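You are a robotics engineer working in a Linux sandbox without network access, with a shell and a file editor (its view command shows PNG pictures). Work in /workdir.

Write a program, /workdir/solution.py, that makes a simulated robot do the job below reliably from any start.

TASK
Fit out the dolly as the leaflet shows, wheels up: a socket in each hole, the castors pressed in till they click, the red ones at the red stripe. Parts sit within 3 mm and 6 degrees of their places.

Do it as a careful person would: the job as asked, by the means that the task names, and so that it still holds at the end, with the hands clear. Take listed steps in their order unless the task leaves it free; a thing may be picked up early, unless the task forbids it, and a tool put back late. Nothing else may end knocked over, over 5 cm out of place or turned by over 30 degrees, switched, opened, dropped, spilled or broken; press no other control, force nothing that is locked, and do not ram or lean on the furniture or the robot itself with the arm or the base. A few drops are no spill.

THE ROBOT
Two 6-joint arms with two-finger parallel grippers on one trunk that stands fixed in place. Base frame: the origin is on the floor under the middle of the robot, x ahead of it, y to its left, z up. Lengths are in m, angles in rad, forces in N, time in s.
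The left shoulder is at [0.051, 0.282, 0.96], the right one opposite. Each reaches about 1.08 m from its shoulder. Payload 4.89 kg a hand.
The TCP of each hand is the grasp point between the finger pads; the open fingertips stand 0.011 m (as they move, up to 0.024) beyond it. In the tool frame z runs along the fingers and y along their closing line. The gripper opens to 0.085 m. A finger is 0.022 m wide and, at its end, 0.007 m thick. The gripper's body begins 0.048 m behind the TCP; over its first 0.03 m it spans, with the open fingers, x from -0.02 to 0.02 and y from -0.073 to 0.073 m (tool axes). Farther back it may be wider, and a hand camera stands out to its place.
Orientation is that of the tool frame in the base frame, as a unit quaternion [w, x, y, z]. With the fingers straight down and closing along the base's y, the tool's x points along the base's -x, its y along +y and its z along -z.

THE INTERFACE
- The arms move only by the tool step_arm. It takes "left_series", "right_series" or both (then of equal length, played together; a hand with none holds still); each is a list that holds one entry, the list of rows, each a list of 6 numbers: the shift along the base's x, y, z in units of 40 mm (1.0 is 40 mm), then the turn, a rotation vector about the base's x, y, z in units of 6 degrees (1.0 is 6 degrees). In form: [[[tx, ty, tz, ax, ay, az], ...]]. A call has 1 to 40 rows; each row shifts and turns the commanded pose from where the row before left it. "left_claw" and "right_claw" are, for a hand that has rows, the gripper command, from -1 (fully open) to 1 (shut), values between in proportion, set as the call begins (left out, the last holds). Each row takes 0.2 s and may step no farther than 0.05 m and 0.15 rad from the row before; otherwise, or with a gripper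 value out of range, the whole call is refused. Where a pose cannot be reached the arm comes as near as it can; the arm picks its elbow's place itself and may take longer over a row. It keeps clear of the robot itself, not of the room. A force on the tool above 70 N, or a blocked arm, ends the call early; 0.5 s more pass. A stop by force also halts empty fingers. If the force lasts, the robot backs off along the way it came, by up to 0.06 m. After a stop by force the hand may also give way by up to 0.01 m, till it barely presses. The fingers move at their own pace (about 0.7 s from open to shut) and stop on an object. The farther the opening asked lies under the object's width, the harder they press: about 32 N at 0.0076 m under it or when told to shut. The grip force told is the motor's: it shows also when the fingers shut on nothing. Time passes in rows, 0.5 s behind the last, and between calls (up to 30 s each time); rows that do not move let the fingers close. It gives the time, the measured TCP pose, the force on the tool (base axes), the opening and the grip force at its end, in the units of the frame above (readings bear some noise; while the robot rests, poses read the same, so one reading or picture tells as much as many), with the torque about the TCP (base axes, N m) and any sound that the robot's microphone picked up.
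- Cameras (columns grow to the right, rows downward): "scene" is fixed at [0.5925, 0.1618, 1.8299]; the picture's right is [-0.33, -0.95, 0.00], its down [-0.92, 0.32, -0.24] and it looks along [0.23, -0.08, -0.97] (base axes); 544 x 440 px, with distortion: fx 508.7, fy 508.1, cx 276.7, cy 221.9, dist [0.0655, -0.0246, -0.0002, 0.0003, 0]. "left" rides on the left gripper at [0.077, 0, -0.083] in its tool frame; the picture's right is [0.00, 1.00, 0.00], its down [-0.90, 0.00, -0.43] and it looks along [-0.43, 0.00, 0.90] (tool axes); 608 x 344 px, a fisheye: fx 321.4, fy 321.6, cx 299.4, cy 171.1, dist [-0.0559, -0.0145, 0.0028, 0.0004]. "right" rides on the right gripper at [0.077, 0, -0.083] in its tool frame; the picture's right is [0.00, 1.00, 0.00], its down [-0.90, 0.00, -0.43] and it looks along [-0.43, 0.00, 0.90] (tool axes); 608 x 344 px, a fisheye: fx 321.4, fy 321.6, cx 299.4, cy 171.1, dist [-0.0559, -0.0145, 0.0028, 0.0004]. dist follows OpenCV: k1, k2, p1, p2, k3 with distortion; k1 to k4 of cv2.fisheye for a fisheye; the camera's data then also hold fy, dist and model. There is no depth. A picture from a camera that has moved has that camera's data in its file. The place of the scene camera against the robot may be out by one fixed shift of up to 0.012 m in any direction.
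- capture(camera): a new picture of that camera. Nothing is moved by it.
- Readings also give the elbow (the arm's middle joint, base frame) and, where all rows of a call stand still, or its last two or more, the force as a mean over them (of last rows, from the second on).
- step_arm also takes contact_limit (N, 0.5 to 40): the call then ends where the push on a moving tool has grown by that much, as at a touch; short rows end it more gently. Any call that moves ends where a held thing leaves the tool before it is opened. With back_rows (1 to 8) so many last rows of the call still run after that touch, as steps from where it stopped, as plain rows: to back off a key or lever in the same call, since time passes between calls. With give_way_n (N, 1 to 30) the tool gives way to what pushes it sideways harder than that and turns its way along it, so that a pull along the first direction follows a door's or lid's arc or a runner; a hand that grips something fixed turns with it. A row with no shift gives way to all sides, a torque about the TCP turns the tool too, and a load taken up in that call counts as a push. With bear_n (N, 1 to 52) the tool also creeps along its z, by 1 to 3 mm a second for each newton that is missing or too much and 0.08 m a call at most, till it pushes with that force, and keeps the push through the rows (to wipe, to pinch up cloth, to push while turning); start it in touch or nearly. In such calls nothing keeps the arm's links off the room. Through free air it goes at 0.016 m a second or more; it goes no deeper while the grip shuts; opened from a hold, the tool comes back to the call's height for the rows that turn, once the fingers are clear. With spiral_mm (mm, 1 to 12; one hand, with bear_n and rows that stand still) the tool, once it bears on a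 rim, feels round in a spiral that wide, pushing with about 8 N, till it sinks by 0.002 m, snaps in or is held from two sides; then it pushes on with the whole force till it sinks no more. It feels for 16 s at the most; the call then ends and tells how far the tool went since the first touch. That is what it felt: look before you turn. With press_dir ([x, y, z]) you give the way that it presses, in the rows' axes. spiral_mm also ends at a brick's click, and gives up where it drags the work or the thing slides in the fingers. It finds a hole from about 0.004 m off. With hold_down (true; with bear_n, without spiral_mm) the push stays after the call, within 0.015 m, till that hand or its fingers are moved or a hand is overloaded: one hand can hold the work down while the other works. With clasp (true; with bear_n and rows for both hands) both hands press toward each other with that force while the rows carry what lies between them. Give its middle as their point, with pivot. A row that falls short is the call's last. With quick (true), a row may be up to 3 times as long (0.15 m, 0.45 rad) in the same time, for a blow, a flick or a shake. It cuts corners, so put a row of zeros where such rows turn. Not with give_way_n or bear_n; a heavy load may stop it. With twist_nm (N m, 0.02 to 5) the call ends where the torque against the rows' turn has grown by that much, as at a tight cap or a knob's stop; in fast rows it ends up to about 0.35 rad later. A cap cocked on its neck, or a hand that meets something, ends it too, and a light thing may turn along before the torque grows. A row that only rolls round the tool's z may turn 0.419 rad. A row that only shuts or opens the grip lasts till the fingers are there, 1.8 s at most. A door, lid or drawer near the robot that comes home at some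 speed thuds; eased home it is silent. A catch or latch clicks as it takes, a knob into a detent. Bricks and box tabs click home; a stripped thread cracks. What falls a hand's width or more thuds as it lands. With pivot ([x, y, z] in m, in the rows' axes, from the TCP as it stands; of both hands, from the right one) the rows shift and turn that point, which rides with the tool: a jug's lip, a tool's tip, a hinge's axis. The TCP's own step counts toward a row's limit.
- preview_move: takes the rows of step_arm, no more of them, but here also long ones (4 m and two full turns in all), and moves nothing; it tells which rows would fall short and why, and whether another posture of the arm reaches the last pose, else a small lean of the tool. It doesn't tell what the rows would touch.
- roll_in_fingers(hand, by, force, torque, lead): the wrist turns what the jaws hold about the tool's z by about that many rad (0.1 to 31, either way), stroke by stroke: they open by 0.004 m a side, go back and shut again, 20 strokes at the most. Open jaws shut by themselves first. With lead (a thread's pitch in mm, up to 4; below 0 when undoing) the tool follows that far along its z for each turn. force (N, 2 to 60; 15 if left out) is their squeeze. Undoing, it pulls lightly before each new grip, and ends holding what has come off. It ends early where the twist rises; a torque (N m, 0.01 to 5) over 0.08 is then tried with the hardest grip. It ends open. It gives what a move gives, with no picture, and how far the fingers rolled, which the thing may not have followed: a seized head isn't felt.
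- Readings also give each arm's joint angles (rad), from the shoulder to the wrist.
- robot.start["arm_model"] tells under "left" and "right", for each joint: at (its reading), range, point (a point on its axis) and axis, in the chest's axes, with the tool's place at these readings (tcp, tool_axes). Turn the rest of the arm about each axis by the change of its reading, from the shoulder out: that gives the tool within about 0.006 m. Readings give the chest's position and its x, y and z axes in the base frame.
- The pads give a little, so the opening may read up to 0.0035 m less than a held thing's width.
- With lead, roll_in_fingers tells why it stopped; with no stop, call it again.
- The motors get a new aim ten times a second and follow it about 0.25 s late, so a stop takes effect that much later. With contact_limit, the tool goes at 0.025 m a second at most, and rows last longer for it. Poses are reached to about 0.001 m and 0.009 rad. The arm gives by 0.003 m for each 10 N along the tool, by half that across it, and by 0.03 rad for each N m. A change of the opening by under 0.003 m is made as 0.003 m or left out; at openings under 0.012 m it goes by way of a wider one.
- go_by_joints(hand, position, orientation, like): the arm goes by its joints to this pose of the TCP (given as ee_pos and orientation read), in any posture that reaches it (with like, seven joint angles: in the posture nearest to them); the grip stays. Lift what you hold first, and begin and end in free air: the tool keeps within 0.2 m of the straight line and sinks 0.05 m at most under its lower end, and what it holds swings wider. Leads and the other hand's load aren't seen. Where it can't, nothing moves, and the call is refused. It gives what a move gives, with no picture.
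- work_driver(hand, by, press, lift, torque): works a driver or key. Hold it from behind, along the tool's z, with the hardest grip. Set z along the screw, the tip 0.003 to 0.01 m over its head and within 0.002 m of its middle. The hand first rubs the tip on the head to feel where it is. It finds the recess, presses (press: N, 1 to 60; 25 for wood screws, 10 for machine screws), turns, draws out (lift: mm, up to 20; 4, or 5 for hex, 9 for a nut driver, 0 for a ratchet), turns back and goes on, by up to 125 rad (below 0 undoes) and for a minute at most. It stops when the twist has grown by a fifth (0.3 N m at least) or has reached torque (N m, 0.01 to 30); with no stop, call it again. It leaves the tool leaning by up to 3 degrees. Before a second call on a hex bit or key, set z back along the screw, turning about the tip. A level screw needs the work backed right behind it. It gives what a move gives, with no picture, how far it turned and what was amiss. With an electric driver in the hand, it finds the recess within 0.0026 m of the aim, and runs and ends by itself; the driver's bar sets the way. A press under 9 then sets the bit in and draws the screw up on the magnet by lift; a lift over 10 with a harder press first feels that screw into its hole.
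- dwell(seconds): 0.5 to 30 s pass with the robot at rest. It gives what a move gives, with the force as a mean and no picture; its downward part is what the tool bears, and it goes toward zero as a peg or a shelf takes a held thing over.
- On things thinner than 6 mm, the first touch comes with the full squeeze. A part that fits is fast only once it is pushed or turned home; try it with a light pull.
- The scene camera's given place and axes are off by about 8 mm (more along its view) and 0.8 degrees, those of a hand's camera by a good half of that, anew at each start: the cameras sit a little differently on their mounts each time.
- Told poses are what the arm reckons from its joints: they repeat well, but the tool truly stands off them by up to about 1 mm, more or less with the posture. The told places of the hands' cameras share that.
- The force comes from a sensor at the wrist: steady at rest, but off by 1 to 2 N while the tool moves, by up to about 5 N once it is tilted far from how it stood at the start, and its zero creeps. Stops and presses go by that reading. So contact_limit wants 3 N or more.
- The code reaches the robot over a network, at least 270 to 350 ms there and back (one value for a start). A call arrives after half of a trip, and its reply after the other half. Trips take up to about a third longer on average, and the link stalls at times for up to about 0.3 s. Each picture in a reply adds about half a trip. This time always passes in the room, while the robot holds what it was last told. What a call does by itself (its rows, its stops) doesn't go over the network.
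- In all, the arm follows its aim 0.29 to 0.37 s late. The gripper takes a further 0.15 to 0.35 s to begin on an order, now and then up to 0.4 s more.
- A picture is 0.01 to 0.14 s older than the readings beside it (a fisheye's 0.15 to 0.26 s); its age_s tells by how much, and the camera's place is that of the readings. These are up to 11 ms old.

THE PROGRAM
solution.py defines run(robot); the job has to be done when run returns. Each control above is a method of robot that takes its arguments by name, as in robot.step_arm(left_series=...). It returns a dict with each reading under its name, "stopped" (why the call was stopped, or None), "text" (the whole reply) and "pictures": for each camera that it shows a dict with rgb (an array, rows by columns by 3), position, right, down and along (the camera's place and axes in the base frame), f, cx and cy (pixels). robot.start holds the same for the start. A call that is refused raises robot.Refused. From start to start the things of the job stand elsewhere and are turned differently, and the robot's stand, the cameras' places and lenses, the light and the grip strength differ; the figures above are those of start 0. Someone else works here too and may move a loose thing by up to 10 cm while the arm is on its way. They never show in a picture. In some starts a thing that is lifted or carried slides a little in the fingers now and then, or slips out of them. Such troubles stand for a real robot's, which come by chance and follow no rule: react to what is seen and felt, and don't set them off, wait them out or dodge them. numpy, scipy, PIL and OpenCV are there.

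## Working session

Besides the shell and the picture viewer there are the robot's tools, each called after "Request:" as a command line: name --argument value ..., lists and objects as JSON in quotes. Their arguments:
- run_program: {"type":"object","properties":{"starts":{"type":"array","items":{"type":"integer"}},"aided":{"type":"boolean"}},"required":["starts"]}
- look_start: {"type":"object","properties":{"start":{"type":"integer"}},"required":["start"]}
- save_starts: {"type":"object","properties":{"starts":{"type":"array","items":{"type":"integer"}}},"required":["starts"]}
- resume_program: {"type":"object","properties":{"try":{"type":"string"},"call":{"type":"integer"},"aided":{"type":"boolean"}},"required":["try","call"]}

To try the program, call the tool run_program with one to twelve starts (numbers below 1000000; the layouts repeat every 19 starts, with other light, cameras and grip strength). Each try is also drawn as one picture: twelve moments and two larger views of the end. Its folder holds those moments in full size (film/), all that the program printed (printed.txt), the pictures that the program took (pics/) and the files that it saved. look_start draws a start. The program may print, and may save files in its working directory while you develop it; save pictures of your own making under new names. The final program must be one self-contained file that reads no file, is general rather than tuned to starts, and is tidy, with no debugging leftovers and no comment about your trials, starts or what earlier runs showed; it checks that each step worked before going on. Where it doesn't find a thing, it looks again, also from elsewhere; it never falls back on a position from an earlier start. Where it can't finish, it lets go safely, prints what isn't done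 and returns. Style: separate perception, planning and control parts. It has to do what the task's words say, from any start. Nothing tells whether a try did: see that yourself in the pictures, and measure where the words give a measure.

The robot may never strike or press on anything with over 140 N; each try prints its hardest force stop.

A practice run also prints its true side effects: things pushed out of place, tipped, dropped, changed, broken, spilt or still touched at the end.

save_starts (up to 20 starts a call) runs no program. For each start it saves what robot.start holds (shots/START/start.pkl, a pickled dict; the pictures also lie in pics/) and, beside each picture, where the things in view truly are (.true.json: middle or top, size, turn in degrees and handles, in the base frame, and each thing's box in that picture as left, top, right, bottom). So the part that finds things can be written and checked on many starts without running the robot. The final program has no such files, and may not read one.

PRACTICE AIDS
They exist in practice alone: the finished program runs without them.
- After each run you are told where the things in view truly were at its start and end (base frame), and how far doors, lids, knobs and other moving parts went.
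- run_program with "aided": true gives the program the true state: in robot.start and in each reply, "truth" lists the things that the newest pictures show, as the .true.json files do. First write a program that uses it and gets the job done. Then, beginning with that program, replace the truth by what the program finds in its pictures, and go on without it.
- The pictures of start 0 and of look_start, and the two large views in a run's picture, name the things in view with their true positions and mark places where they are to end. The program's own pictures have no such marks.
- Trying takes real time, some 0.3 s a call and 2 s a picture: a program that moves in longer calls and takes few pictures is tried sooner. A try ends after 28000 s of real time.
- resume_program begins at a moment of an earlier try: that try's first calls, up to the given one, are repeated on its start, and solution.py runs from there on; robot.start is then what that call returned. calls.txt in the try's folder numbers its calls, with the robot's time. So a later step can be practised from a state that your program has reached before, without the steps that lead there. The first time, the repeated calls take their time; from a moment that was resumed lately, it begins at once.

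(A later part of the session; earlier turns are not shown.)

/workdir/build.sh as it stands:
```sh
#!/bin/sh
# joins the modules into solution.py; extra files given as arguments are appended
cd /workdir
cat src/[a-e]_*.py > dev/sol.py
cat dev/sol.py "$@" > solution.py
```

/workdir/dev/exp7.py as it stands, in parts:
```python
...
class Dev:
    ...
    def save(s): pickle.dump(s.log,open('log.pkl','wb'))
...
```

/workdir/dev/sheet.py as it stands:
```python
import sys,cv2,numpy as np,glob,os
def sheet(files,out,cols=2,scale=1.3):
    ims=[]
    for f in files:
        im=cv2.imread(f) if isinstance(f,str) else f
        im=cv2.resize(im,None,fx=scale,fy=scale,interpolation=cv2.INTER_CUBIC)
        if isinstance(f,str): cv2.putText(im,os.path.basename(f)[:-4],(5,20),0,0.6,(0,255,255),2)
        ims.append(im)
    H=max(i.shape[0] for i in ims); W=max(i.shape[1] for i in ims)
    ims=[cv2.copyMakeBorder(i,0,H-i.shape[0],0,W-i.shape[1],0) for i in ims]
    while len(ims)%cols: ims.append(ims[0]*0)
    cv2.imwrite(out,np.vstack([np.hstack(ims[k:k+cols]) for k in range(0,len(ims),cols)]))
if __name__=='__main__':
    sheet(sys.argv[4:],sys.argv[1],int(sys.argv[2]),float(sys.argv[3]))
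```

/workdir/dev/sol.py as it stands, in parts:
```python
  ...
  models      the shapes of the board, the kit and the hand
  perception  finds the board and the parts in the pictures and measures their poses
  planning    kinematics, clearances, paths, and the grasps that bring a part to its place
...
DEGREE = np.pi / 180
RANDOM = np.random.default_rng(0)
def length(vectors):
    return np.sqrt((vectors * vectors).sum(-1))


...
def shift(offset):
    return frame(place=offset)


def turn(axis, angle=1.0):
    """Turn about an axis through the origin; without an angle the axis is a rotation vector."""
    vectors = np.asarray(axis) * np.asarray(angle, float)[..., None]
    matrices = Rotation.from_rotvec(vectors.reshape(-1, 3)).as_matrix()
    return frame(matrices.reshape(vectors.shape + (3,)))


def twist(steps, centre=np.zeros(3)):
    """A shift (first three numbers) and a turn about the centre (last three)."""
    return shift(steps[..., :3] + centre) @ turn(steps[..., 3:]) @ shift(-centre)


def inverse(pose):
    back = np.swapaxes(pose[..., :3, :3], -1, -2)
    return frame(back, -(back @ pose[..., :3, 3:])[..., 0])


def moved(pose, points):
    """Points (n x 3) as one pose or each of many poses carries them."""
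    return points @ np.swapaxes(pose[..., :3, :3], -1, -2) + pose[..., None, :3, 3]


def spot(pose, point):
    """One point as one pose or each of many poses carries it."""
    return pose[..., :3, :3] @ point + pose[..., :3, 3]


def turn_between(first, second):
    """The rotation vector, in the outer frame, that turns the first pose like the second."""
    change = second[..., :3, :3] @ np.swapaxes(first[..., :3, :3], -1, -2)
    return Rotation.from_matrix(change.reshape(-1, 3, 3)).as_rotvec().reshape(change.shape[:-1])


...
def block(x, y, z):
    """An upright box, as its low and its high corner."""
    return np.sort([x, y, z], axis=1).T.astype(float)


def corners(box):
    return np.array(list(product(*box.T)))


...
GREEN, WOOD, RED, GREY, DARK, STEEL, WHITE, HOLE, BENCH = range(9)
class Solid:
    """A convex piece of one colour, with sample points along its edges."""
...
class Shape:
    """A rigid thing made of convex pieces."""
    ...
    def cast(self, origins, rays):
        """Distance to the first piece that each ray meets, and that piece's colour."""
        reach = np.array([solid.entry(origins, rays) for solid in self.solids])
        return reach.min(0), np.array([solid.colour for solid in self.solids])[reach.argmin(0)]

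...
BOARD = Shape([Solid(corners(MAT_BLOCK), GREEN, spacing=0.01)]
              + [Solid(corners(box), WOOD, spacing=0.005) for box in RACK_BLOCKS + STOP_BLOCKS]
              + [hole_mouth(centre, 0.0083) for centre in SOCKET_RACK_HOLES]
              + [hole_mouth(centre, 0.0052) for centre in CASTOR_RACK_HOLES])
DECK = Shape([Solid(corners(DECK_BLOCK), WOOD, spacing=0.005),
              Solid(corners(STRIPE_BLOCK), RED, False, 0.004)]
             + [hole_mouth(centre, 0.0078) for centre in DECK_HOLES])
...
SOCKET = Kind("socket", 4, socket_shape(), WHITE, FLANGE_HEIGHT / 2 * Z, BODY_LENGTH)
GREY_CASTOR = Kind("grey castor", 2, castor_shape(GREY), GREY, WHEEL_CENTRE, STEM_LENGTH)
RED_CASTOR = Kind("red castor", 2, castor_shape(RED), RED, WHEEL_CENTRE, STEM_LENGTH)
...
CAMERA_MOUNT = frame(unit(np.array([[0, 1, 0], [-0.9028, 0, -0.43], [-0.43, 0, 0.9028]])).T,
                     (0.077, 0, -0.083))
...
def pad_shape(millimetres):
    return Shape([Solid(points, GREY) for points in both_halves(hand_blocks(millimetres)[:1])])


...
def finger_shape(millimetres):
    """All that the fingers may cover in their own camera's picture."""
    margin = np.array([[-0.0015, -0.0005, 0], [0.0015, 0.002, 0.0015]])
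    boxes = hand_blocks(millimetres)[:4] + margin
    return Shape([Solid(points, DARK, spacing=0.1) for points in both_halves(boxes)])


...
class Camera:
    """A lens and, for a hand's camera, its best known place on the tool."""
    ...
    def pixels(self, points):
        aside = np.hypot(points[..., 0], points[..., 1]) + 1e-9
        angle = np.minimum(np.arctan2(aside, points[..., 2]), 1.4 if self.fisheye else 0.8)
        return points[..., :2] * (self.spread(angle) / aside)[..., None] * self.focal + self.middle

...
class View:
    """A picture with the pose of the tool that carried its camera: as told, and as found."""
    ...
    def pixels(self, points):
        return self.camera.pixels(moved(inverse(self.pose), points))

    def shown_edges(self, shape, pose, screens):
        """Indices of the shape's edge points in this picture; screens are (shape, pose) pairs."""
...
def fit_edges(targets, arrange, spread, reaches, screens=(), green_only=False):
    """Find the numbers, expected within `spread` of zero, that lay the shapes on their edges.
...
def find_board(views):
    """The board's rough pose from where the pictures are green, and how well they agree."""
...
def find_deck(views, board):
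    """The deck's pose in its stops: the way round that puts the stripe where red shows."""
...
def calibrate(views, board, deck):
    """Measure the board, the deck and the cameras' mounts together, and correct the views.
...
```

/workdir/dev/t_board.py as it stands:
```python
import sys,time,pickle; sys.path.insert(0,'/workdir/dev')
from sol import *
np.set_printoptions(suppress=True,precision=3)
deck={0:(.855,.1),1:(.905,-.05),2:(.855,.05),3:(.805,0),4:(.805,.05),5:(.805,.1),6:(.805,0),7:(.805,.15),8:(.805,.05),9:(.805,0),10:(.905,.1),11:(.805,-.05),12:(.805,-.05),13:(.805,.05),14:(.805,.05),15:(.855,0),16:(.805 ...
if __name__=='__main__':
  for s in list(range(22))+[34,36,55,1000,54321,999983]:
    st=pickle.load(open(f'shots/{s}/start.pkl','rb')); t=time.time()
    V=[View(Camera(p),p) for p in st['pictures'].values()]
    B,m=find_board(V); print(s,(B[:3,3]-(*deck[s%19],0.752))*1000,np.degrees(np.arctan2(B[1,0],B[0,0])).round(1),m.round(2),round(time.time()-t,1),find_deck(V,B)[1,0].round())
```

Request:
run_program --starts '[57,58]' --aided true

```text
start 57: the program ran to its end; ended at 68 s after 24 calls; force stops 0; side effects: none; picture: runs/009_start57/film.png
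truly, at the start (base frame, m): castor socket middle [0.895, 0.315, 0.767], turned -90.0 degrees; castor socket middle [0.748, 0.318, 0.767], turned -165.0 degrees; castor socket middle [0.851, -0.152, 0.767], turned 50.0 degrees; castor socket middle [0.762, -0.139, 0.767], turned 12.0 degrees; grey castor middle [0.895, 0.399, 0.801], turned -90.0 degrees; grey castor middle [0.834, 0.474, 0.768], turned -142.0 degrees; red braked castor middle [0.838, -0.28, 0.767], turned -49.0 degrees; red braked castor middle [0.76, -0.308, 0.767], turned -65.0 degrees; dolly deck middle [0.855, 0.1, 0.766], turned -90.0 degrees; green work board middle [0.855, 0.1, 0.761], turned -90.0 degrees
truly, at the end (base frame, m): castor socket middle [0.895, 0.315, 0.767], turned -90.0 degrees; castor socket middle [0.748, 0.318, 0.767], turned -165.0 degrees; castor socket middle [0.851, -0.152, 0.767], turned 50.0 degrees; castor socket middle [0.762, -0.139, 0.767], turned 12.0 degrees; grey castor middle [0.895, 0.399, 0.801], turned -90.0 degrees; grey castor middle [0.834, 0.474, 0.768], turned -142.0 degrees; red braked castor middle [0.838, -0.28, 0.767], turned -49.0 degrees; red braked castor middle [0.76, -0.308, 0.767], turned -65.0 degrees
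rest True True
rest True True
left 0 0 True True 0.0 [-0.15  0.63  1.18  1.81  1.57 -0.16]
left 0 90 True True 0.0 [-0.18  0.79  0.93  1.72  1.57 -1.76]
left 20 155 True True 20.0 [-0.14  0.55  1.5   2.39  1.52 -2.84]
left 0 -90 True True 0.0 [-0.07  0.8   0.91  1.71  1.57  1.49]
left 15 0 True True 15.0 [0.16 0.59 1.42 2.27 1.61 0.15]
right 0 0 True True 0.0 [0.11 0.71 1.05 1.75 1.57 0.12]
right 0 90 True True 0.0 [ 0.06  0.85  0.82  1.67  1.57 -1.5 ]
right 20 155 True True 20.0 [ 0.15  0.63  1.36  2.34  1.62 -2.56]
right 0 -90 True True 0.0 [0.17 0.93 0.66 1.6  1.57 1.74]
right 15 0 True True 15.0 [0.42 0.8  1.05 2.09 1.68 0.41]

start 58: the program ran to its end; ended at 70 s after 24 calls; force stops 0; side effects: none; picture: runs/009_start58/film.png
truly, at the start (base frame, m): castor socket middle [0.945, 0.165, 0.767], turned -90.0 degrees; castor socket middle [0.765, 0.133, 0.767], turned -10.0 degrees; castor socket middle [0.87, -0.31, 0.767], turned -26.0 degrees; castor socket middle [0.806, -0.264, 0.767], turned 113.0 degrees; grey castor middle [0.873, 0.321, 0.768], turned 84.0 degrees; grey castor middle [0.783, 0.262, 0.768], turned 131.0 degrees; red braked castor middle [0.937, -0.41, 0.767], turned 45.0 degrees; red braked castor middle [0.812, -0.45, 0.767], turned -178.0 degrees
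truly, at the end (base frame, m): castor socket middle [0.945, 0.165, 0.767], turned -90.0 degrees; castor socket middle [0.765, 0.133, 0.767], turned -10.0 degrees; castor socket middle [0.87, -0.31, 0.767], turned -26.0 degrees; castor socket middle [0.806, -0.264, 0.767], turned 113.0 degrees; grey castor middle [0.873, 0.321, 0.768], turned 84.0 degrees; grey castor middle [0.783, 0.262, 0.768], turned 131.0 degrees; red braked castor middle [0.937, -0.41, 0.767], turned 45.0 degrees; red braked castor middle [0.812, -0.45, 0.767], turned -178.0 degrees
rest True True
rest True True
left 0 0 True True 0.0 [0.05 0.8  0.86 1.66 1.57 0.04]
left 0 90 True True 0.0 [ 0.01  0.99  0.54  1.52  1.57 -1.57]
left 20 155 True True 20.0 [ 0.08  0.69  1.23  2.27  1.6  -2.64]
left 0 -90 True True 12.0 [0.12 0.76 1.03 2.   1.59 1.68]
left 15 0 True True 15.0 [0.34 0.83 0.97 2.05 1.66 0.33]
right 0 0 True True 0.0 [-0.08  0.75  0.95  1.7   1.57 -0.08]
right 0 90 True True 0.0 [-0.12  0.93  0.64  1.57  1.57 -1.69]
right 20 155 True True 20.0 [-0.07  0.64  1.32  2.31  1.55 -2.76]
right 0 -90 True True 0.0 [-0.01  0.97  0.57  1.54  1.57  1.56]
right 15 0 True True 15.0 [0.21 0.71 1.18 2.15 1.63 0.21]
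```

```bash
cd /workdir; sed -i "s/print('rest', \(.*\))$/_ = (\1)/; s/^\( *\)print(arm.side, lean.*/\1assert ok and arm.is_at(pose)/" dev/collect.py; ./build.sh dev/collect.py
```

```text
(no output)
```

Request:
run_program --starts '[59,61,63,65,68,69,71,72,73]' --aided true

```text
start 59: the program ran to its end; ended at 66 s after 24 calls; force stops 0; side effects: none; picture: runs/010_start59/film.png
truly, at the start (base frame, m): castor socket middle [0.895, 0.265, 0.767], turned -90.0 degrees; castor socket middle [0.805, 0.265, 0.767], turned -90.0 degrees; castor socket middle [0.859, -0.213, 0.767], turned -82.0 degrees; castor socket middle [0.748, -0.24, 0.767], turned -150.0 degrees; grey castor middle [0.895, 0.349, 0.801], turned -90.0 degrees; grey castor middle [0.764, 0.411, 0.774], turned -145.0 degrees; red braked castor middle [0.951, -0.298, 0.767], turned -46.0 degrees; red braked castor middle [0.842, -0.337, 0.767], turned -95.0 degrees
truly, at the end (base frame, m): castor socket middle [0.895, 0.265, 0.767], turned -90.0 degrees; castor socket middle [0.805, 0.265, 0.767], turned -90.0 degrees; castor socket middle [0.859, -0.213, 0.767], turned -82.0 degrees; castor socket middle [0.748, -0.24, 0.767], turned -150.0 degrees; grey castor middle [0.895, 0.349, 0.801], turned -90.0 degrees; grey castor middle [0.764, 0.411, 0.774], turned -145.0 degrees; red braked castor middle [0.951, -0.298, 0.767], turned -46.0 degrees; red braked castor middle [0.842, -0.337, 0.767], turned -95.0 degrees

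start 61: the program ran to its end; ended at 66 s after 24 calls; force stops 0; side effects: none; picture: runs/010_start61/film.png
truly, at the start (base frame, m): castor socket middle [0.845, 0.265, 0.767], turned -90.0 degrees; castor socket middle [0.755, 0.265, 0.767], turned -90.0 degrees; castor socket middle [0.87, -0.206, 0.767], turned -27.0 degrees; castor socket middle [0.698, -0.134, 0.767], turned 82.0 degrees; grey castor middle [0.821, 0.415, 0.768], turned 74.0 degrees; grey castor middle [0.703, 0.336, 0.768], turned -172.0 degrees; red braked castor middle [0.891, -0.298, 0.767], turned 71.0 degrees; red braked castor middle [0.681, -0.263, 0.767], turned 132.0 degrees; dolly deck middle [0.805, 0.05, 0.766], turned -90.0 degrees
truly, at the end (base frame, m): castor socket middle [0.845, 0.265, 0.767], turned -90.0 degrees; castor socket middle [0.755, 0.265, 0.767], turned -90.0 degrees; castor socket middle [0.87, -0.206, 0.767], turned -27.0 degrees; castor socket middle [0.698, -0.134, 0.767], turned 82.0 degrees; grey castor middle [0.821, 0.415, 0.768], turned 74.0 degrees; grey castor middle [0.703, 0.336, 0.768], turned -172.0 degrees; red braked castor middle [0.891, -0.298, 0.767], turned 71.0 degrees; red braked castor middle [0.681, -0.263, 0.767], turned 132.0 degrees

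start 63: the program ran to its end; ended at 66 s after 24 calls; force stops 0; side effects: none; picture: runs/010_start63/film.png
truly, at the start (base frame, m): castor socket middle [0.845, 0.215, 0.767], turned -90.0 degrees; castor socket middle [0.747, 0.177, 0.767], turned -131.0 degrees; castor socket middle [0.898, -0.185, 0.767], turned 0.0 degrees; castor socket middle [0.755, -0.215, 0.767], turned -90.0 degrees; grey castor middle [0.78, 0.366, 0.768], turned -131.0 degrees; grey castor middle [0.721, 0.278, 0.768], turned 26.0 degrees; red braked castor middle [0.907, -0.261, 0.767], turned 95.0 degrees; red braked castor middle [0.731, -0.363, 0.767], turned 37.0 degrees; dolly deck middle [0.805, 0.0, 0.766], turned -90.0 degrees; green work board middle [0.805, 0.0, 0.761], turned -90.0 degrees
truly, at the end (base frame, m): castor socket middle [0.845, 0.215, 0.767], turned -90.0 degrees; castor socket middle [0.747, 0.177, 0.767], turned -131.0 degrees; castor socket middle [0.898, -0.185, 0.767], turned 0.0 degrees; castor socket middle [0.755, -0.215, 0.767], turned -90.0 degrees; grey castor middle [0.78, 0.366, 0.768], turned -131.0 degrees; grey castor middle [0.721, 0.278, 0.768], turned 26.0 degrees; red braked castor middle [0.907, -0.261, 0.767], turned 95.0 degrees; red braked castor middle [0.731, -0.363, 0.767], turned 37.0 degrees

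start 65: the program ran to its end; ended at 68 s after 24 calls; force stops 0; side effects: none; picture: runs/010_start65/film.png
truly, at the start (base frame, m): castor socket middle [0.845, 0.265, 0.767], turned -90.0 degrees; castor socket middle [0.709, 0.259, 0.767], turned -92.0 degrees; castor socket middle [0.845, -0.165, 0.767], turned -90.0 degrees; castor socket middle [0.775, -0.213, 0.767], turned -179.0 degrees; grey castor middle [0.845, 0.349, 0.801], turned -90.0 degrees; grey castor middle [0.69, 0.347, 0.768], turned 145.0 degrees; red braked castor middle [0.845, -0.289, 0.794], turned 37.0 degrees; red braked castor middle [0.671, -0.231, 0.767], turned 147.0 degrees; dolly deck middle [0.805, 0.05, 0.766], turned -90.0 degrees; green work board middle [0.805, 0.05, 0.761], turned -90.0 degrees
truly, at the end (base frame, m): castor socket middle [0.845, 0.265, 0.767], turned -90.0 degrees; castor socket middle [0.709, 0.259, 0.767], turned -92.0 degrees; castor socket middle [0.845, -0.165, 0.767], turned -90.0 degrees; castor socket middle [0.775, -0.213, 0.767], turned -179.0 degrees; grey castor middle [0.845, 0.349, 0.801], turned -90.0 degrees; grey castor middle [0.69, 0.347, 0.768], turned 145.0 degrees; red braked castor middle [0.845, -0.289, 0.794], turned 37.0 degrees; red braked castor middle [0.671, -0.231, 0.767], turned 147.0 degrees

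start 68: the program ran to its end; ended at 67 s after 24 calls; force stops 0; side effects: none; picture: runs/010_start68/film.png
truly, at the start (base frame, m): castor socket middle [0.829, 0.125, 0.767], turned 71.0 degrees; castor socket middle [0.673, 0.141, 0.767], turned 105.0 degrees; castor socket middle [0.845, -0.299, 0.767], turned -114.0 degrees; castor socket middle [0.757, -0.298, 0.767], turned 104.0 degrees; grey castor middle [0.792, 0.322, 0.768], turned 93.0 degrees; grey castor middle [0.762, 0.216, 0.768], turned 68.0 degrees; red braked castor middle [0.909, -0.381, 0.767], turned -26.0 degrees; red braked castor middle [0.742, -0.365, 0.798], turned 74.0 degrees; dolly deck middle [0.805, -0.05, 0.766], turned -90.0 degrees; green work board middle [0.805, -0.05, 0.761], turned -90.0 degrees
truly, at the end (base frame, m): castor socket middle [0.829, 0.125, 0.767], turned 71.0 degrees; castor socket middle [0.673, 0.141, 0.767], turned 105.0 degrees; castor socket middle [0.845, -0.299, 0.767], turned -114.0 degrees; castor socket middle [0.757, -0.298, 0.767], turned 104.0 degrees; grey castor middle [0.792, 0.322, 0.768], turned 93.0 degrees; grey castor middle [0.762, 0.216, 0.768], turned 68.0 degrees; red braked castor middle [0.909, -0.381, 0.767], turned -26.0 degrees; red braked castor middle [0.742, -0.365, 0.798], turned 74.0 degrees

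start 69: the program ran to its end; ended at 66 s after 24 calls; force stops 0; side effects: none; picture: runs/010_start69/film.png
truly, at the start (base frame, m): castor socket middle [0.845, 0.165, 0.767], turned -90.0 degrees; castor socket middle [0.663, 0.116, 0.767], turned -58.0 degrees; castor socket middle [0.936, -0.281, 0.767], turned -77.0 degrees; castor socket middle [0.738, -0.227, 0.767], turned 142.0 degrees; grey castor middle [0.845, 0.249, 0.801], turned -90.0 degrees; grey castor middle [0.736, 0.2, 0.771], turned -101.0 degrees; red braked castor middle [0.905, -0.353, 0.767], turned 135.0 degrees; red braked castor middle [0.805, -0.431, 0.767], turned 144.0 degrees
truly, at the end (base frame, m): castor socket middle [0.845, 0.165, 0.767], turned -90.0 degrees; castor socket middle [0.663, 0.116, 0.767], turned -58.0 degrees; castor socket middle [0.936, -0.281, 0.767], turned -77.0 degrees; castor socket middle [0.738, -0.227, 0.767], turned 142.0 degrees; grey castor middle [0.845, 0.249, 0.801], turned -90.0 degrees; grey castor middle [0.736, 0.2, 0.771], turned -101.0 degrees; red braked castor middle [0.905, -0.353, 0.767], turned 135.0 degrees; red braked castor middle [0.805, -0.431, 0.767], turned 144.0 degrees

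start 71: the program ran to its end; ended at 68 s after 24 calls; force stops 0; side effects: none; picture: runs/010_start71/film.png
truly, at the start (base frame, m): castor socket middle [0.845, 0.265, 0.767], turned -90.0 degrees; castor socket middle [0.755, 0.265, 0.767], turned -90.0 degrees; castor socket middle [0.842, -0.124, 0.767], turned 179.0 degrees; castor socket middle [0.695, -0.188, 0.767], turned -167.0 degrees; grey castor middle [0.768, 0.305, 0.777], turned -141.0 degrees; grey castor middle [0.722, 0.405, 0.768], turned -90.0 degrees; red braked castor middle [0.929, -0.222, 0.767], turned -63.0 degrees; red braked castor middle [0.732, -0.331, 0.767], turned 141.0 degrees; dolly deck middle [0.805, 0.05, 0.766], turned -90.0 degrees; green work board middle [0.805, 0.05, 0.761], turned -90.0 degrees
truly, at the end (base frame, m): castor socket middle [0.845, 0.265, 0.767], turned -90.0 degrees; castor socket middle [0.755, 0.265, 0.767], turned -90.0 degrees; castor socket middle [0.842, -0.124, 0.767], turned 179.0 degrees; castor socket middle [0.695, -0.188, 0.767], turned -167.0 degrees; grey castor middle [0.768, 0.305, 0.777], turned -141.0 degrees; grey castor middle [0.722, 0.405, 0.768], turned -90.0 degrees; red braked castor middle [0.929, -0.222, 0.767], turned -63.0 degrees; red braked castor middle [0.732, -0.331, 0.767], turned 141.0 degrees

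start 72: the program ran to its end; ended at 69 s after 24 calls; force stops 0; side effects: none; picture: runs/010_start72/film.png
truly, at the start (base frame, m): castor socket middle [0.865, 0.179, 0.767], turned 39.0 degrees; castor socket middle [0.717, 0.205, 0.767], turned 20.0 degrees; castor socket middle [0.95, -0.173, 0.767], turned -179.0 degrees; castor socket middle [0.763, -0.185, 0.763], turned -179.0 degrees; grey castor middle [0.895, 0.299, 0.801], turned -90.0 degrees; grey castor middle [0.816, 0.373, 0.768], turned 115.0 degrees; red braked castor middle [0.969, -0.273, 0.767], turned 2.0 degrees; red braked castor middle [0.764, -0.246, 0.778], turned 4.0 degrees; dolly deck middle [0.855, 0.0, 0.766], turned -90.0 degrees; green work board middle [0.855, 0.0, 0.761], turned -90.0 degrees
truly, at the end (base frame, m): castor socket middle [0.865, 0.179, 0.767], turned 39.0 degrees; castor socket middle [0.717, 0.205, 0.767], turned 20.0 degrees; castor socket middle [0.95, -0.173, 0.767], turned -179.0 degrees; castor socket middle [0.763, -0.185, 0.763], turned -179.0 degrees; grey castor middle [0.895, 0.299, 0.801], turned -90.0 degrees; grey castor middle [0.816, 0.373, 0.768], turned 115.0 degrees; red braked castor middle [0.969, -0.273, 0.767], turned 2.0 degrees; red braked castor middle [0.764, -0.246, 0.778], turned 4.0 degrees

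start 73: the program ran to its end; ended at 69 s after 24 calls; force stops 0; side effects: none; picture: runs/010_start73/film.png
truly, at the start (base frame, m): castor socket middle [0.825, 0.231, 0.767], turned 126.0 degrees; castor socket middle [0.675, 0.273, 0.767], turned 67.0 degrees; castor socket middle [0.873, -0.224, 0.767], turned -40.0 degrees; castor socket middle [0.681, -0.213, 0.767], turned -127.0 degrees; grey castor middle [0.845, 0.349, 0.801], turned -90.0 degrees; grey castor middle [0.667, 0.337, 0.768], turned 116.0 degrees; red braked castor middle [0.848, -0.283, 0.794], turned 56.0 degrees; red braked castor middle [0.75, -0.305, 0.767], turned 27.0 degrees; dolly deck middle [0.805, 0.05, 0.766], turned -90.0 degrees; green work board middle [0.805, 0.05, 0.761], turned -90.0 degrees
truly, at the end (base frame, m): castor socket middle [0.825, 0.231, 0.767], turned 126.0 degrees; castor socket middle [0.675, 0.273, 0.767], turned 67.0 degrees; castor socket middle [0.873, -0.224, 0.767], turned -40.0 degrees; castor socket middle [0.681, -0.213, 0.767], turned -127.0 degrees; grey castor middle [0.845, 0.349, 0.801], turned -90.0 degrees; grey castor middle [0.667, 0.337, 0.768], turned 116.0 degrees; red braked castor middle [0.848, -0.283, 0.794], turned 56.0 degrees; red braked castor middle [0.75, -0.305, 0.767], turned 27.0 degrees
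```

```bash
cd /workdir; cat > dev/t_cal.py <<'E'
import sys,time,pickle,glob; sys.path.insert(0,'/workdir/dev')
from sol import *
from t_board import deck as DECKS
from sheet import sheet
np.set_printoptions(suppress=True,precision=2,linewidth=170)
def load(f):
    d=pickle.load(open(f,'rb')); s=int(f.split('start')[1].split('/')[0])
    cams={k:Camera(p) for k,p in d['start']['pictures'].items()}
    V=[View(cams[e['side']],e['picture'],e['place'],e['opening']) for e in d['views']]
    T={}
    for e in d['views']:
        for t in e['truth']: T[t['name'],tuple(np.round(t['centre'],2))]=t
    return s,d,cams,V,list(T.values())
def draw(v,items,scale=2,screens=()):
    im=cv2.resize(v.rgb[:,:,::-1],None,fx=scale,fy=scale,interpolation=cv2.INTER_CUBIC)
    for shape,pose in items:
        i=v.shown_edges(shape,pose,screens)
        for u in (v.pixels(moved(pose,shape.edge_points[i]))+.5)*scale-.5: cv2.circle(im,tuple(np.round(u).astype(int)),1,(255,255,0),-1)
    return im
if __name__=='__main__':
  for f in sorted(glob.glob('runs/*/survey.pkl')):
    s,d,cams,V,T=load(f); t=time.time()
    B,m=find_board(V); B0=B; D=find_deck(V,B); B,D,q=calibrate(V,B,D)
    o=np.array((*DECKS[s%19],0.752))
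    print(s,(B0[:3,3]-o)*1000,(B[:3,3]-o)*1000,(D[:3,3]-o)*1000,np.degrees(np.arctan2(B[1,0],B[0,0])).round(2),q.round(2),round(time.time()-t,1),
      [np.r_[(inverse(CAMERA_MOUNT)@cams[h].mount)[:3,3],turn_between(CAMERA_MOUNT,cams[h].mount)]*1000 for h in ('left','right')],np.round(max(length(v.tool[:3,3]-v.told[:3,3]) for v in V)*1000,1))
    pickle.dump(dict(B=B,D=D,mounts={h:c.mount for h,c in cams.items()},tools=[v.tool for v in V]),open(f.replace('survey','cal'),'wb'))
    if s==72: sheet([draw(v,[(BOARD,B),(DECK,D),(pad_shape(v.millimetres),v.tool)],1.5,[(BOARD,B),(DECK,D)]) for v in V[:3]+V[7:]],'v/a.png',2,1)
E
python3 dev/t_cal.py
```

```text
57 [ 3.51 -1.93 -0.79] [ 0.54 -0.57 -0.84] [ 0.76 -0.41 -0.84] -90.04 0.75 1.7 [array([ 3.07, -1.37, -0.93,  4.16,  0.79, -2.63]), array([ 1.61, -1.96, -8.15, -0.96, -7.  , -2.48])] 1.2
58 [ 2.19 -0.69  1.55] [-0.03 -0.92 -0.69] [ 0.18 -0.93 -0.69] -90.02 0.78 1.7 [array([ 0.93,  1.06,  0.22, -1.77, -3.13,  2.5 ]), array([ -3.86,  -1.28,  -1.75,  -2.29,   2.61, -11.24])] 0.8
59 [ 0.71 -1.3   2.74] [-0.08 -0.69 -0.78] [ 0.11 -0.68 -0.78] -90.07 0.81 1.7 [array([-2.08,  2.09, -2.66,  5.93,  3.59,  5.73]), array([ 3.62,  2.03,  5.61,  1.46,  1.83, -6.52])] 0.9
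61 [ 1.16 -0.6  -0.28] [-0.   -0.68 -0.9 ] [ 0.21 -0.61 -0.9 ] -90.03 0.82 1.6 [array([ 2.81,  1.54,  2.84,  2.42, -4.02,  1.68]), array([-1.35,  3.8 ,  2.12, -1.64, -0.61, -3.58])] 0.8
63 [3.98 0.14 1.78] [ 0.15 -0.6  -0.82] [ 0.23 -0.38 -0.82] -89.96 0.77 1.7 [array([-3.28,  1.66,  3.64, -4.91,  0.99,  0.93]), array([ -2.36,  -2.05,  -1.07,   1.08,  -1.94, -13.4 ])] 0.9
65 [ 2.27 -0.1   2.22] [ 0.01  0.12 -1.11] [ 0.35  0.16 -1.11] -90.03 0.74 1.6 [array([ 1.73,  0.24, -2.21,  3.98, -0.97,  4.5 ]), array([ 6.  ,  1.22,  7.22,  8.76,  2.99, -1.18])] 1.0
68 [ 0.68 -0.08  8.71] [ 0.3  -0.51 -0.69] [ 0.44 -0.26 -0.69] -90.04 0.74 1.6 [array([-0.33, -3.7 , -1.96,  2.44,  5.07, -1.46]), array([ 3.7 , -4.34,  3.14,  6.89, -0.7 , 12.68])] 0.9
69 [2.24 0.31 3.2 ] [-0.48 -0.11  0.33] [-0.22 -0.06  0.33] -89.96 0.75 1.4 [array([-2.15,  6.17, -6.65, -0.96, -0.99, -3.22]), array([-4.29,  0.23,  6.6 , -5.02,  0.92, -9.05])] 1.0
71 [ 0.75 -0.84  4.97] [ 0.28 -0.63 -0.4 ] [ 0.42 -0.61 -0.4 ] -90.0 0.79 1.6 [array([ 1.62, -1.53,  1.23,  3.78,  0.63, -6.54]), array([ 3.19, -4.62,  0.19,  2.34,  7.97,  7.02])] 1.1
72 [ 0.68 -0.45  1.36] [ 0.05 -0.17 -0.81] [ 0.24 -0.12 -0.81] -89.99 0.82 1.6 [array([ 4.  ,  2.65,  1.2 , -7.72, -3.83,  2.28]), array([-1.72, -2.52,  1.94,  4.7 , -7.07, -1.16])] 0.8
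73 [4.07 1.22 0.15] [ 0.17 -0.84 -0.62] [ 0.36 -0.49 -0.62] -90.02 0.73 1.5 [array([ 2.52,  1.88,  5.77, -9.79, -2.6 , -0.42]), array([-0.81, -2.43, -6.21, -1.38,  1.47, -7.46])] 0.8
```

View /workdir/v/a.png

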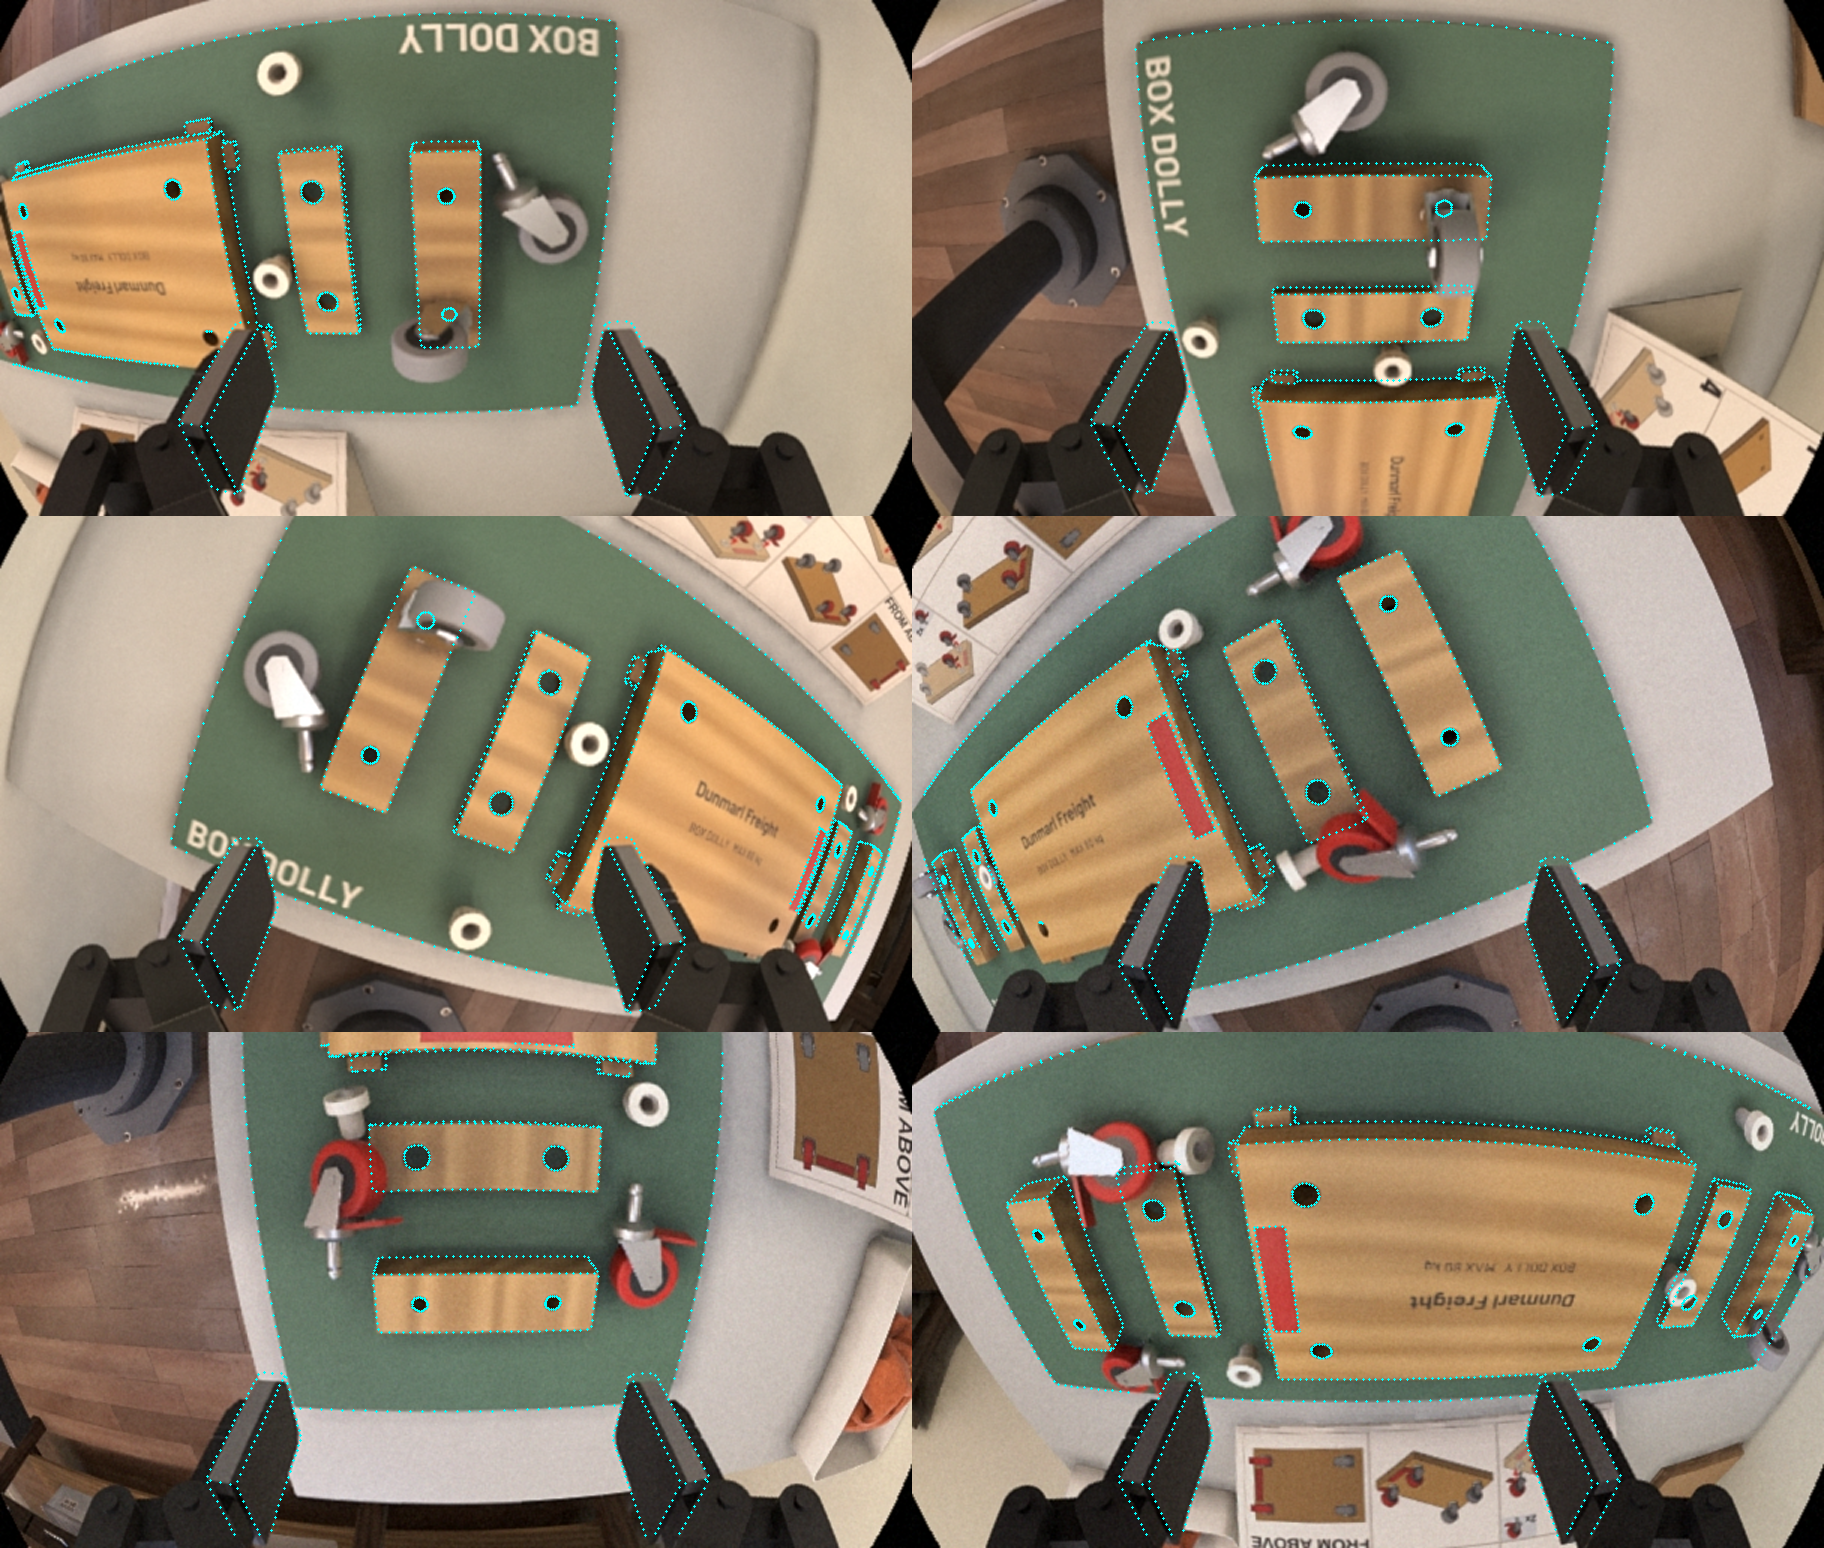

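```bash
cd /workdir; cat > dev/t_col.py <<'E'
from t_cal import *
KINDS={'castor socket':SOCKET,'grey castor':GREY_CASTOR,'red braked castor':RED_CASTOR}
MID={SOCKET:np.array([0,0,-0.006]),GREY_CASTOR:np.array([0.011,0,0.0195]),RED_CASTOR:np.array([0.017,0,0.0195])}
def loadcal(f):
    s,d,cams,V,T=load(f); c=pickle.load(open(f.replace('survey','cal'),'rb'))
    for h in cams: cams[h].mount=c['mounts'][h]
    for v,t in zip(V,c['tools']): v.tool=t
    return s,V,T,c['B'],c['D']
def refit(kind,pose,V,screens,reaches=(5,3,2)):
    back=inverse(np.array([v.pose for v in V]))
    x,n,b=fit_edges([(v,kind.shape) for v in V],lambda x:back@pose@twist(x,kind.centre),np.array([.003]*3+[.15]*3),reaches,screens)
    return pose@twist(x,kind.centre),b.sum()/max(n.sum(),1)
if __name__=='__main__':
  rows=[]
  for f in sorted(glob.glob('runs/*/survey.pkl')):
    s,V,T,B,D=loadcal(f); P=[]
    for t in T:
        k=KINDS.get(t['name'])
        if k is None: continue
        near=[v for v in V if length(v.pose[:3,3]-t['centre'])<0.42]; best=(None,0)
        if k is SOCKET: Rs=[turn(Z,a*DEGREE)@turn(X,t['tilt']*DEGREE) for a in (range(0,360,20) if t['tilt']>5 else [0])]
        else: Rs=[turn(Z,t['yaw']*DEGREE)@turn(X,sg*t['tilt']*DEGREE)@turn(Y,p*DEGREE) for sg in (-1,1) for p in ((0,) if t['tilt'] in (0,91) else range(-60,61,15))]
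        for R in Rs:
            pose=shift(t['centre'])@R@shift(-MID[k]); r=refit(k,pose,near,[(BOARD,B),(DECK,D)])
            if r[1]>best[1]: best=r
        P.append((k,best[0],best[1]))
    print(s,[(k.name[0],round(q,2)) for k,p,q in P])
    refs=[]
    for iv,v in enumerate(V):
        rays=v.camera.rays[::3]@v.pose[:3,:3].T; eye=v.pose[:3,3]; depth=np.full(len(rays),np.inf); col=np.full(len(rays),-1)
        for sh,p in [(Shape([Solid(corners(block((-.6,.55),(-.2,.18),(-.1,-.0121))),BENCH,spacing=1)]),B),(BOARD,B),(DECK,D),(finger_shape(v.millimetres),v.tool)]+[(k.shape,p) for k,p,q in P]:
            b=inverse(p); r,c=sh.cast(spot(b,eye),rays@b[:3,:3].T)
            if sh is finger_shape(v.millimetres): c=c*0-1
            if sh is DECK: c=np.where(c==RED,9,c)
            col=np.where(r<depth,c,col); depth=np.minimum(r,depth)
        col[depth>0.45]=-1
        L=np.log(cv2.GaussianBlur(v.rgb.astype(np.float32),(0,0),0.8)+6).reshape(-1,3)[::3]; F=np.c_[L[:,0]-L[:,1],L[:,2]-L[:,1],L[:,1]]
        g=np.median(F[col==GREEN],0); w=np.median(F[col==WOOD],0); refs.append(np.r_[g,w-g])
        for c in range(10):
            i=np.nonzero(col==c)[0]; i=RANDOM.permutation(i)[:300]
            rows.append(np.c_[np.full(len(i),s),np.full(len(i),iv),np.full(len(i),c),F[i]-g,np.tile(g,(len(i),1))])
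    refs=np.array(refs); print('   L',refs[:5].mean(0),refs[:5].std(0),' R',refs[5:].mean(0),refs[5:].std(0))
  np.save('dev/col.npy',np.concatenate(rows))
E
cd dev; sed -i "s#glob.glob('runs#glob.glob('/workdir/runs#; s#'dev/col.npy'#'/workdir/dev/col.npy'#; s#'v/a.png'#'/workdir/v/a.png'#" t_col.py t_cal.py; python3 t_col.py; python3 - <<'E'
import numpy as np,cv2
from sheet import sheet
A=np.load('/workdir/dev/col.npy'); ims=[]
names='GREEN WOOD RED GREY DARK STEEL WHITE HOLE BENCH STRIPE'.split()
for c in range(10):
    F=A[A[:,2]==c,3:6]; print(names[c],len(F),np.percentile(F,[5,25,50,75,95],axis=0).T.round(2).tolist())
for a,b,ra,rb in ((0,1,(-.4,2),(-1,.8)),(0,2,(-.4,2),(-2,1.5))):
  for c in range(10):
    F=A[A[:,2]==c,3:6]; H=np.histogram2d(F[:,b],F[:,a],bins=(90,120),range=(rb,ra))[0][::-1]
    im=cv2.applyColorMap((np.log1p(H)/np.log1p(H.max())*255).astype(np.uint8),cv2.COLORMAP_INFERNO); im=cv2.resize(im,None,fx=3,fy=3,interpolation=0)
    for g in np.arange(0,2,.5): im[::4,int((g-ra[0])/(ra[1]-ra[0])*360)]=255
    for g in np.arange(-1.5,1.5,.5):
        r=int((rb[1]-g)/(rb[1]-rb[0])*270)
        if 0<=r<270: im[r,::4 if g else 2]=255
    cv2.putText(im,names[c],(200,20),0,0.6,(255,255,255),1); ims.append(im)
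sheet(ims,'/workdir/v/a.png',5,1)
E
```

```text
57 [('s', np.float64(0.75)), ('s', np.float64(0.71)), ('s', np.float64(0.71)), ('s', np.float64(0.72)), ('g', np.float64(0.49)), ('g', np.float64(0.65)), ('r', np.float64(0.67)), ('r', np.float64(0.67))]
   L [-0.18 -0.18  4.5   0.42 -0.18  0.34] [0.   0.   0.05 0.01 0.03 0.08]  R [-0.21 -0.16  4.77  0.42 -0.21  0.28] [0.   0.   0.01 0.01 0.03 0.05]
58 [('s', np.float64(0.78)), ('s', np.float64(0.77)), ('s', np.float64(0.61)), ('s', np.float64(0.7)), ('g', np.float64(0.75)), ('g', np.float64(0.74)), ('r', np.float64(0.67)), ('r', np.float64(0.64))]
   L [-0.17 -0.21  4.73  0.42 -0.19  0.34] [0.   0.01 0.05 0.   0.03 0.04]  R [-0.21 -0.24  4.32  0.44 -0.22  0.29] [0.   0.   0.02 0.01 0.02 0.03]
59 [('s', np.float64(0.83)), ('s', np.float64(0.81)), ('s', np.float64(0.74)), ('s', np.float64(0.76)), ('g', np.float64(0.58)), ('g', np.float64(0.72)), ('r', np.float64(0.73)), ('r', np.float64(0.72))]
   L [-0.2  -0.2   4.7   0.42 -0.19  0.26] [0.   0.   0.05 0.01 0.02 0.09]  R [-0.17 -0.2   4.78  0.42 -0.19  0.31] [0.   0.   0.03 0.01 0.02 0.03]
61 [('s', np.float64(0.79)), ('s', np.float64(0.77)), ('s', np.float64(0.83)), ('s', np.float64(0.79)), ('g', np.float64(0.75)), ('g', np.float64(0.69)), ('r', np.float64(0.74)), ('r', np.float64(0.79))]
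   L [-0.18 -0.22  4.43  0.42 -0.18  0.31] [0.   0.01 0.03 0.01 0.03 0.06]  R [-0.19 -0.19  4.88  0.41 -0.19  0.29] [0.01 0.   0.02 0.01 0.02 0.02]
63 [('s', np.float64(0.74)), ('s', np.float64(0.68)), ('s', np.float64(0.76)), ('s', np.float64(0.74)), ('g', np.float64(0.75)), ('g', np.float64(0.69)), ('r', np.float64(0.75)), ('r', np.float64(0.74))]
   L [-0.14 -0.25  4.52  0.43 -0.17  0.27] [0.01 0.   0.09 0.02 0.04 0.08]  R [-0.19 -0.19  4.65  0.44 -0.22  0.2 ] [0.01 0.01 0.07 0.02 0.03 0.06]
65 [('s', np.float64(0.78)), ('s', np.float64(0.76)), ('s', np.float64(0.72)), ('s', np.float64(0.59)), ('g', np.float64(0.54)), ('g', np.float64(0.7)), ('r', np.float64(0.42)), ('r', np.float64(0.68))]
   L [-0.2  -0.22  4.66  0.42 -0.19  0.3 ] [0.   0.   0.05 0.01 0.02 0.07]  R [-0.16 -0.2   4.8   0.42 -0.2   0.24] [0.   0.   0.04 0.01 0.02 0.05]
68 [('s', np.float64(0.68)), ('s', np.float64(0.68)), ('s', np.float64(0.73)), ('s', np.float64(0.76)), ('g', np.float64(0.72)), ('g', np.float64(0.69)), ('r', np.float64(0.73)), ('r', np.float64(0.3))]
   L [-0.21 -0.18  4.63  0.42 -0.19  0.27] [0.   0.01 0.03 0.01 0.04 0.04]  R [-0.21 -0.17  4.79  0.42 -0.23  0.22] [0.01 0.01 0.02 0.01 0.02 0.04]
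69 [('s', np.float64(0.77)), ('s', np.float64(0.8)), ('s', np.float64(0.79)), ('s', np.float64(0.73)), ('g', np.float64(0.51)), ('g', np.float64(0.7)), ('r', np.float64(0.65)), ('r', np.float64(0.68))]
   L [-0.1  -0.25  4.59  0.42 -0.2   0.24] [0.   0.   0.03 0.01 0.03 0.08]  R [-0.13 -0.25  4.6   0.43 -0.22  0.31] [0.01 0.   0.03 0.01 0.02 0.03]
71 [('s', np.float64(0.81)), ('s', np.float64(0.79)), ('s', np.float64(0.76)), ('s', np.float64(0.78)), ('g', np.float64(0.25)), ('g', np.float64(0.67)), ('r', np.float64(0.75)), ('r', np.float64(0.68))]
   L [-0.15 -0.22  4.73  0.42 -0.19  0.27] [0.   0.   0.04 0.01 0.02 0.06]  R [-0.22 -0.17  4.77  0.41 -0.2   0.32] [0.   0.   0.04 0.01 0.01 0.04]
72 [('s', np.float64(0.77)), ('s', np.float64(0.77)), ('s', np.float64(0.85)), ('s', np.float64(0.67)), ('g', np.float64(0.63)), ('g', np.float64(0.72)), ('r', np.float64(0.71)), ('r', np.float64(0.38))]
   L [-0.13 -0.22  4.74  0.42 -0.2   0.28] [0.   0.   0.02 0.01 0.02 0.05]  R [-0.17 -0.15  4.73  0.41 -0.2   0.27] [0.   0.   0.04 0.01 0.02 0.04]
73 [('s', np.float64(0.64)), ('s', np.float64(0.63)), ('s', np.float64(0.81)), ('s', np.float64(0.69)), ('g', np.float64(0.48)), ('g', np.float64(0.62)), ('r', np.float64(0.63)), ('r', np.float64(0.78))]
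   L [-0.17 -0.2   4.41  0.43 -0.19  0.36] [0.   0.01 0.04 0.01 0.04 0.06]  R [-0.15 -0.23  4.81  0.44 -0.24  0.23] [0.01 0.   0.06 0.01 0.02 0.01]
GREEN 33000 [[-0.03, -0.01, 0.0, 0.02, 0.13], [-0.06, -0.01, 0.0, 0.01, 0.06], [-0.48, -0.12, 0.0, 0.08, 0.2]]
WOOD 33000 [[0.35, 0.4, 0.42, 0.44, 0.47], [-0.3, -0.24, -0.2, -0.17, -0.1], [-0.44, 0.15, 0.28, 0.38, 0.49]]
RED 17154 [[0.53, 0.95, 1.15, 1.26, 1.39], [-0.11, -0.01, 0.05, 0.09, 0.16], [-1.47, -0.91, -0.58, -0.4, -0.04]]
GREY 17891 [[0.16, 0.2, 0.21, 0.22, 0.27], [0.06, 0.14, 0.17, 0.19, 0.22], [-0.61, -0.04, 0.15, 0.29, 0.43]]
DARK 21878 [[0.2, 0.22, 0.24, 0.34, 0.89], [0.06, 0.12, 0.14, 0.16, 0.19], [-0.92, -0.63, -0.45, -0.23, 0.14]]
STEEL 33000 [[0.13, 0.19, 0.22, 0.24, 0.4], [-0.06, 0.09, 0.13, 0.16, 0.21], [-0.59, -0.06, 0.27, 0.48, 0.75]]
WHITE 32432 [[0.17, 0.2, 0.23, 0.24, 0.28], [-0.0, 0.08, 0.1, 0.12, 0.15], [-0.05, 0.48, 0.67, 0.76, 0.83]]
HOLE 28292 [[0.09, 0.25, 0.37, 0.51, 0.61], [-0.55, -0.34, -0.17, 0.03, 0.11], [-1.52, -0.99, -0.62, -0.28, 0.28]]
BENCH 33000 [[0.17, 0.2, 0.21, 0.22, 0.23], [0.09, 0.12, 0.13, 0.15, 0.18], [0.17, 0.4, 0.49, 0.57, 0.74]]
STRIPE 16974 [[0.73, 0.97, 1.09, 1.16, 1.25], [-0.14, -0.04, 0.04, 0.07, 0.09], [-0.56, -0.39, -0.31, -0.2, 0.05]]
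```

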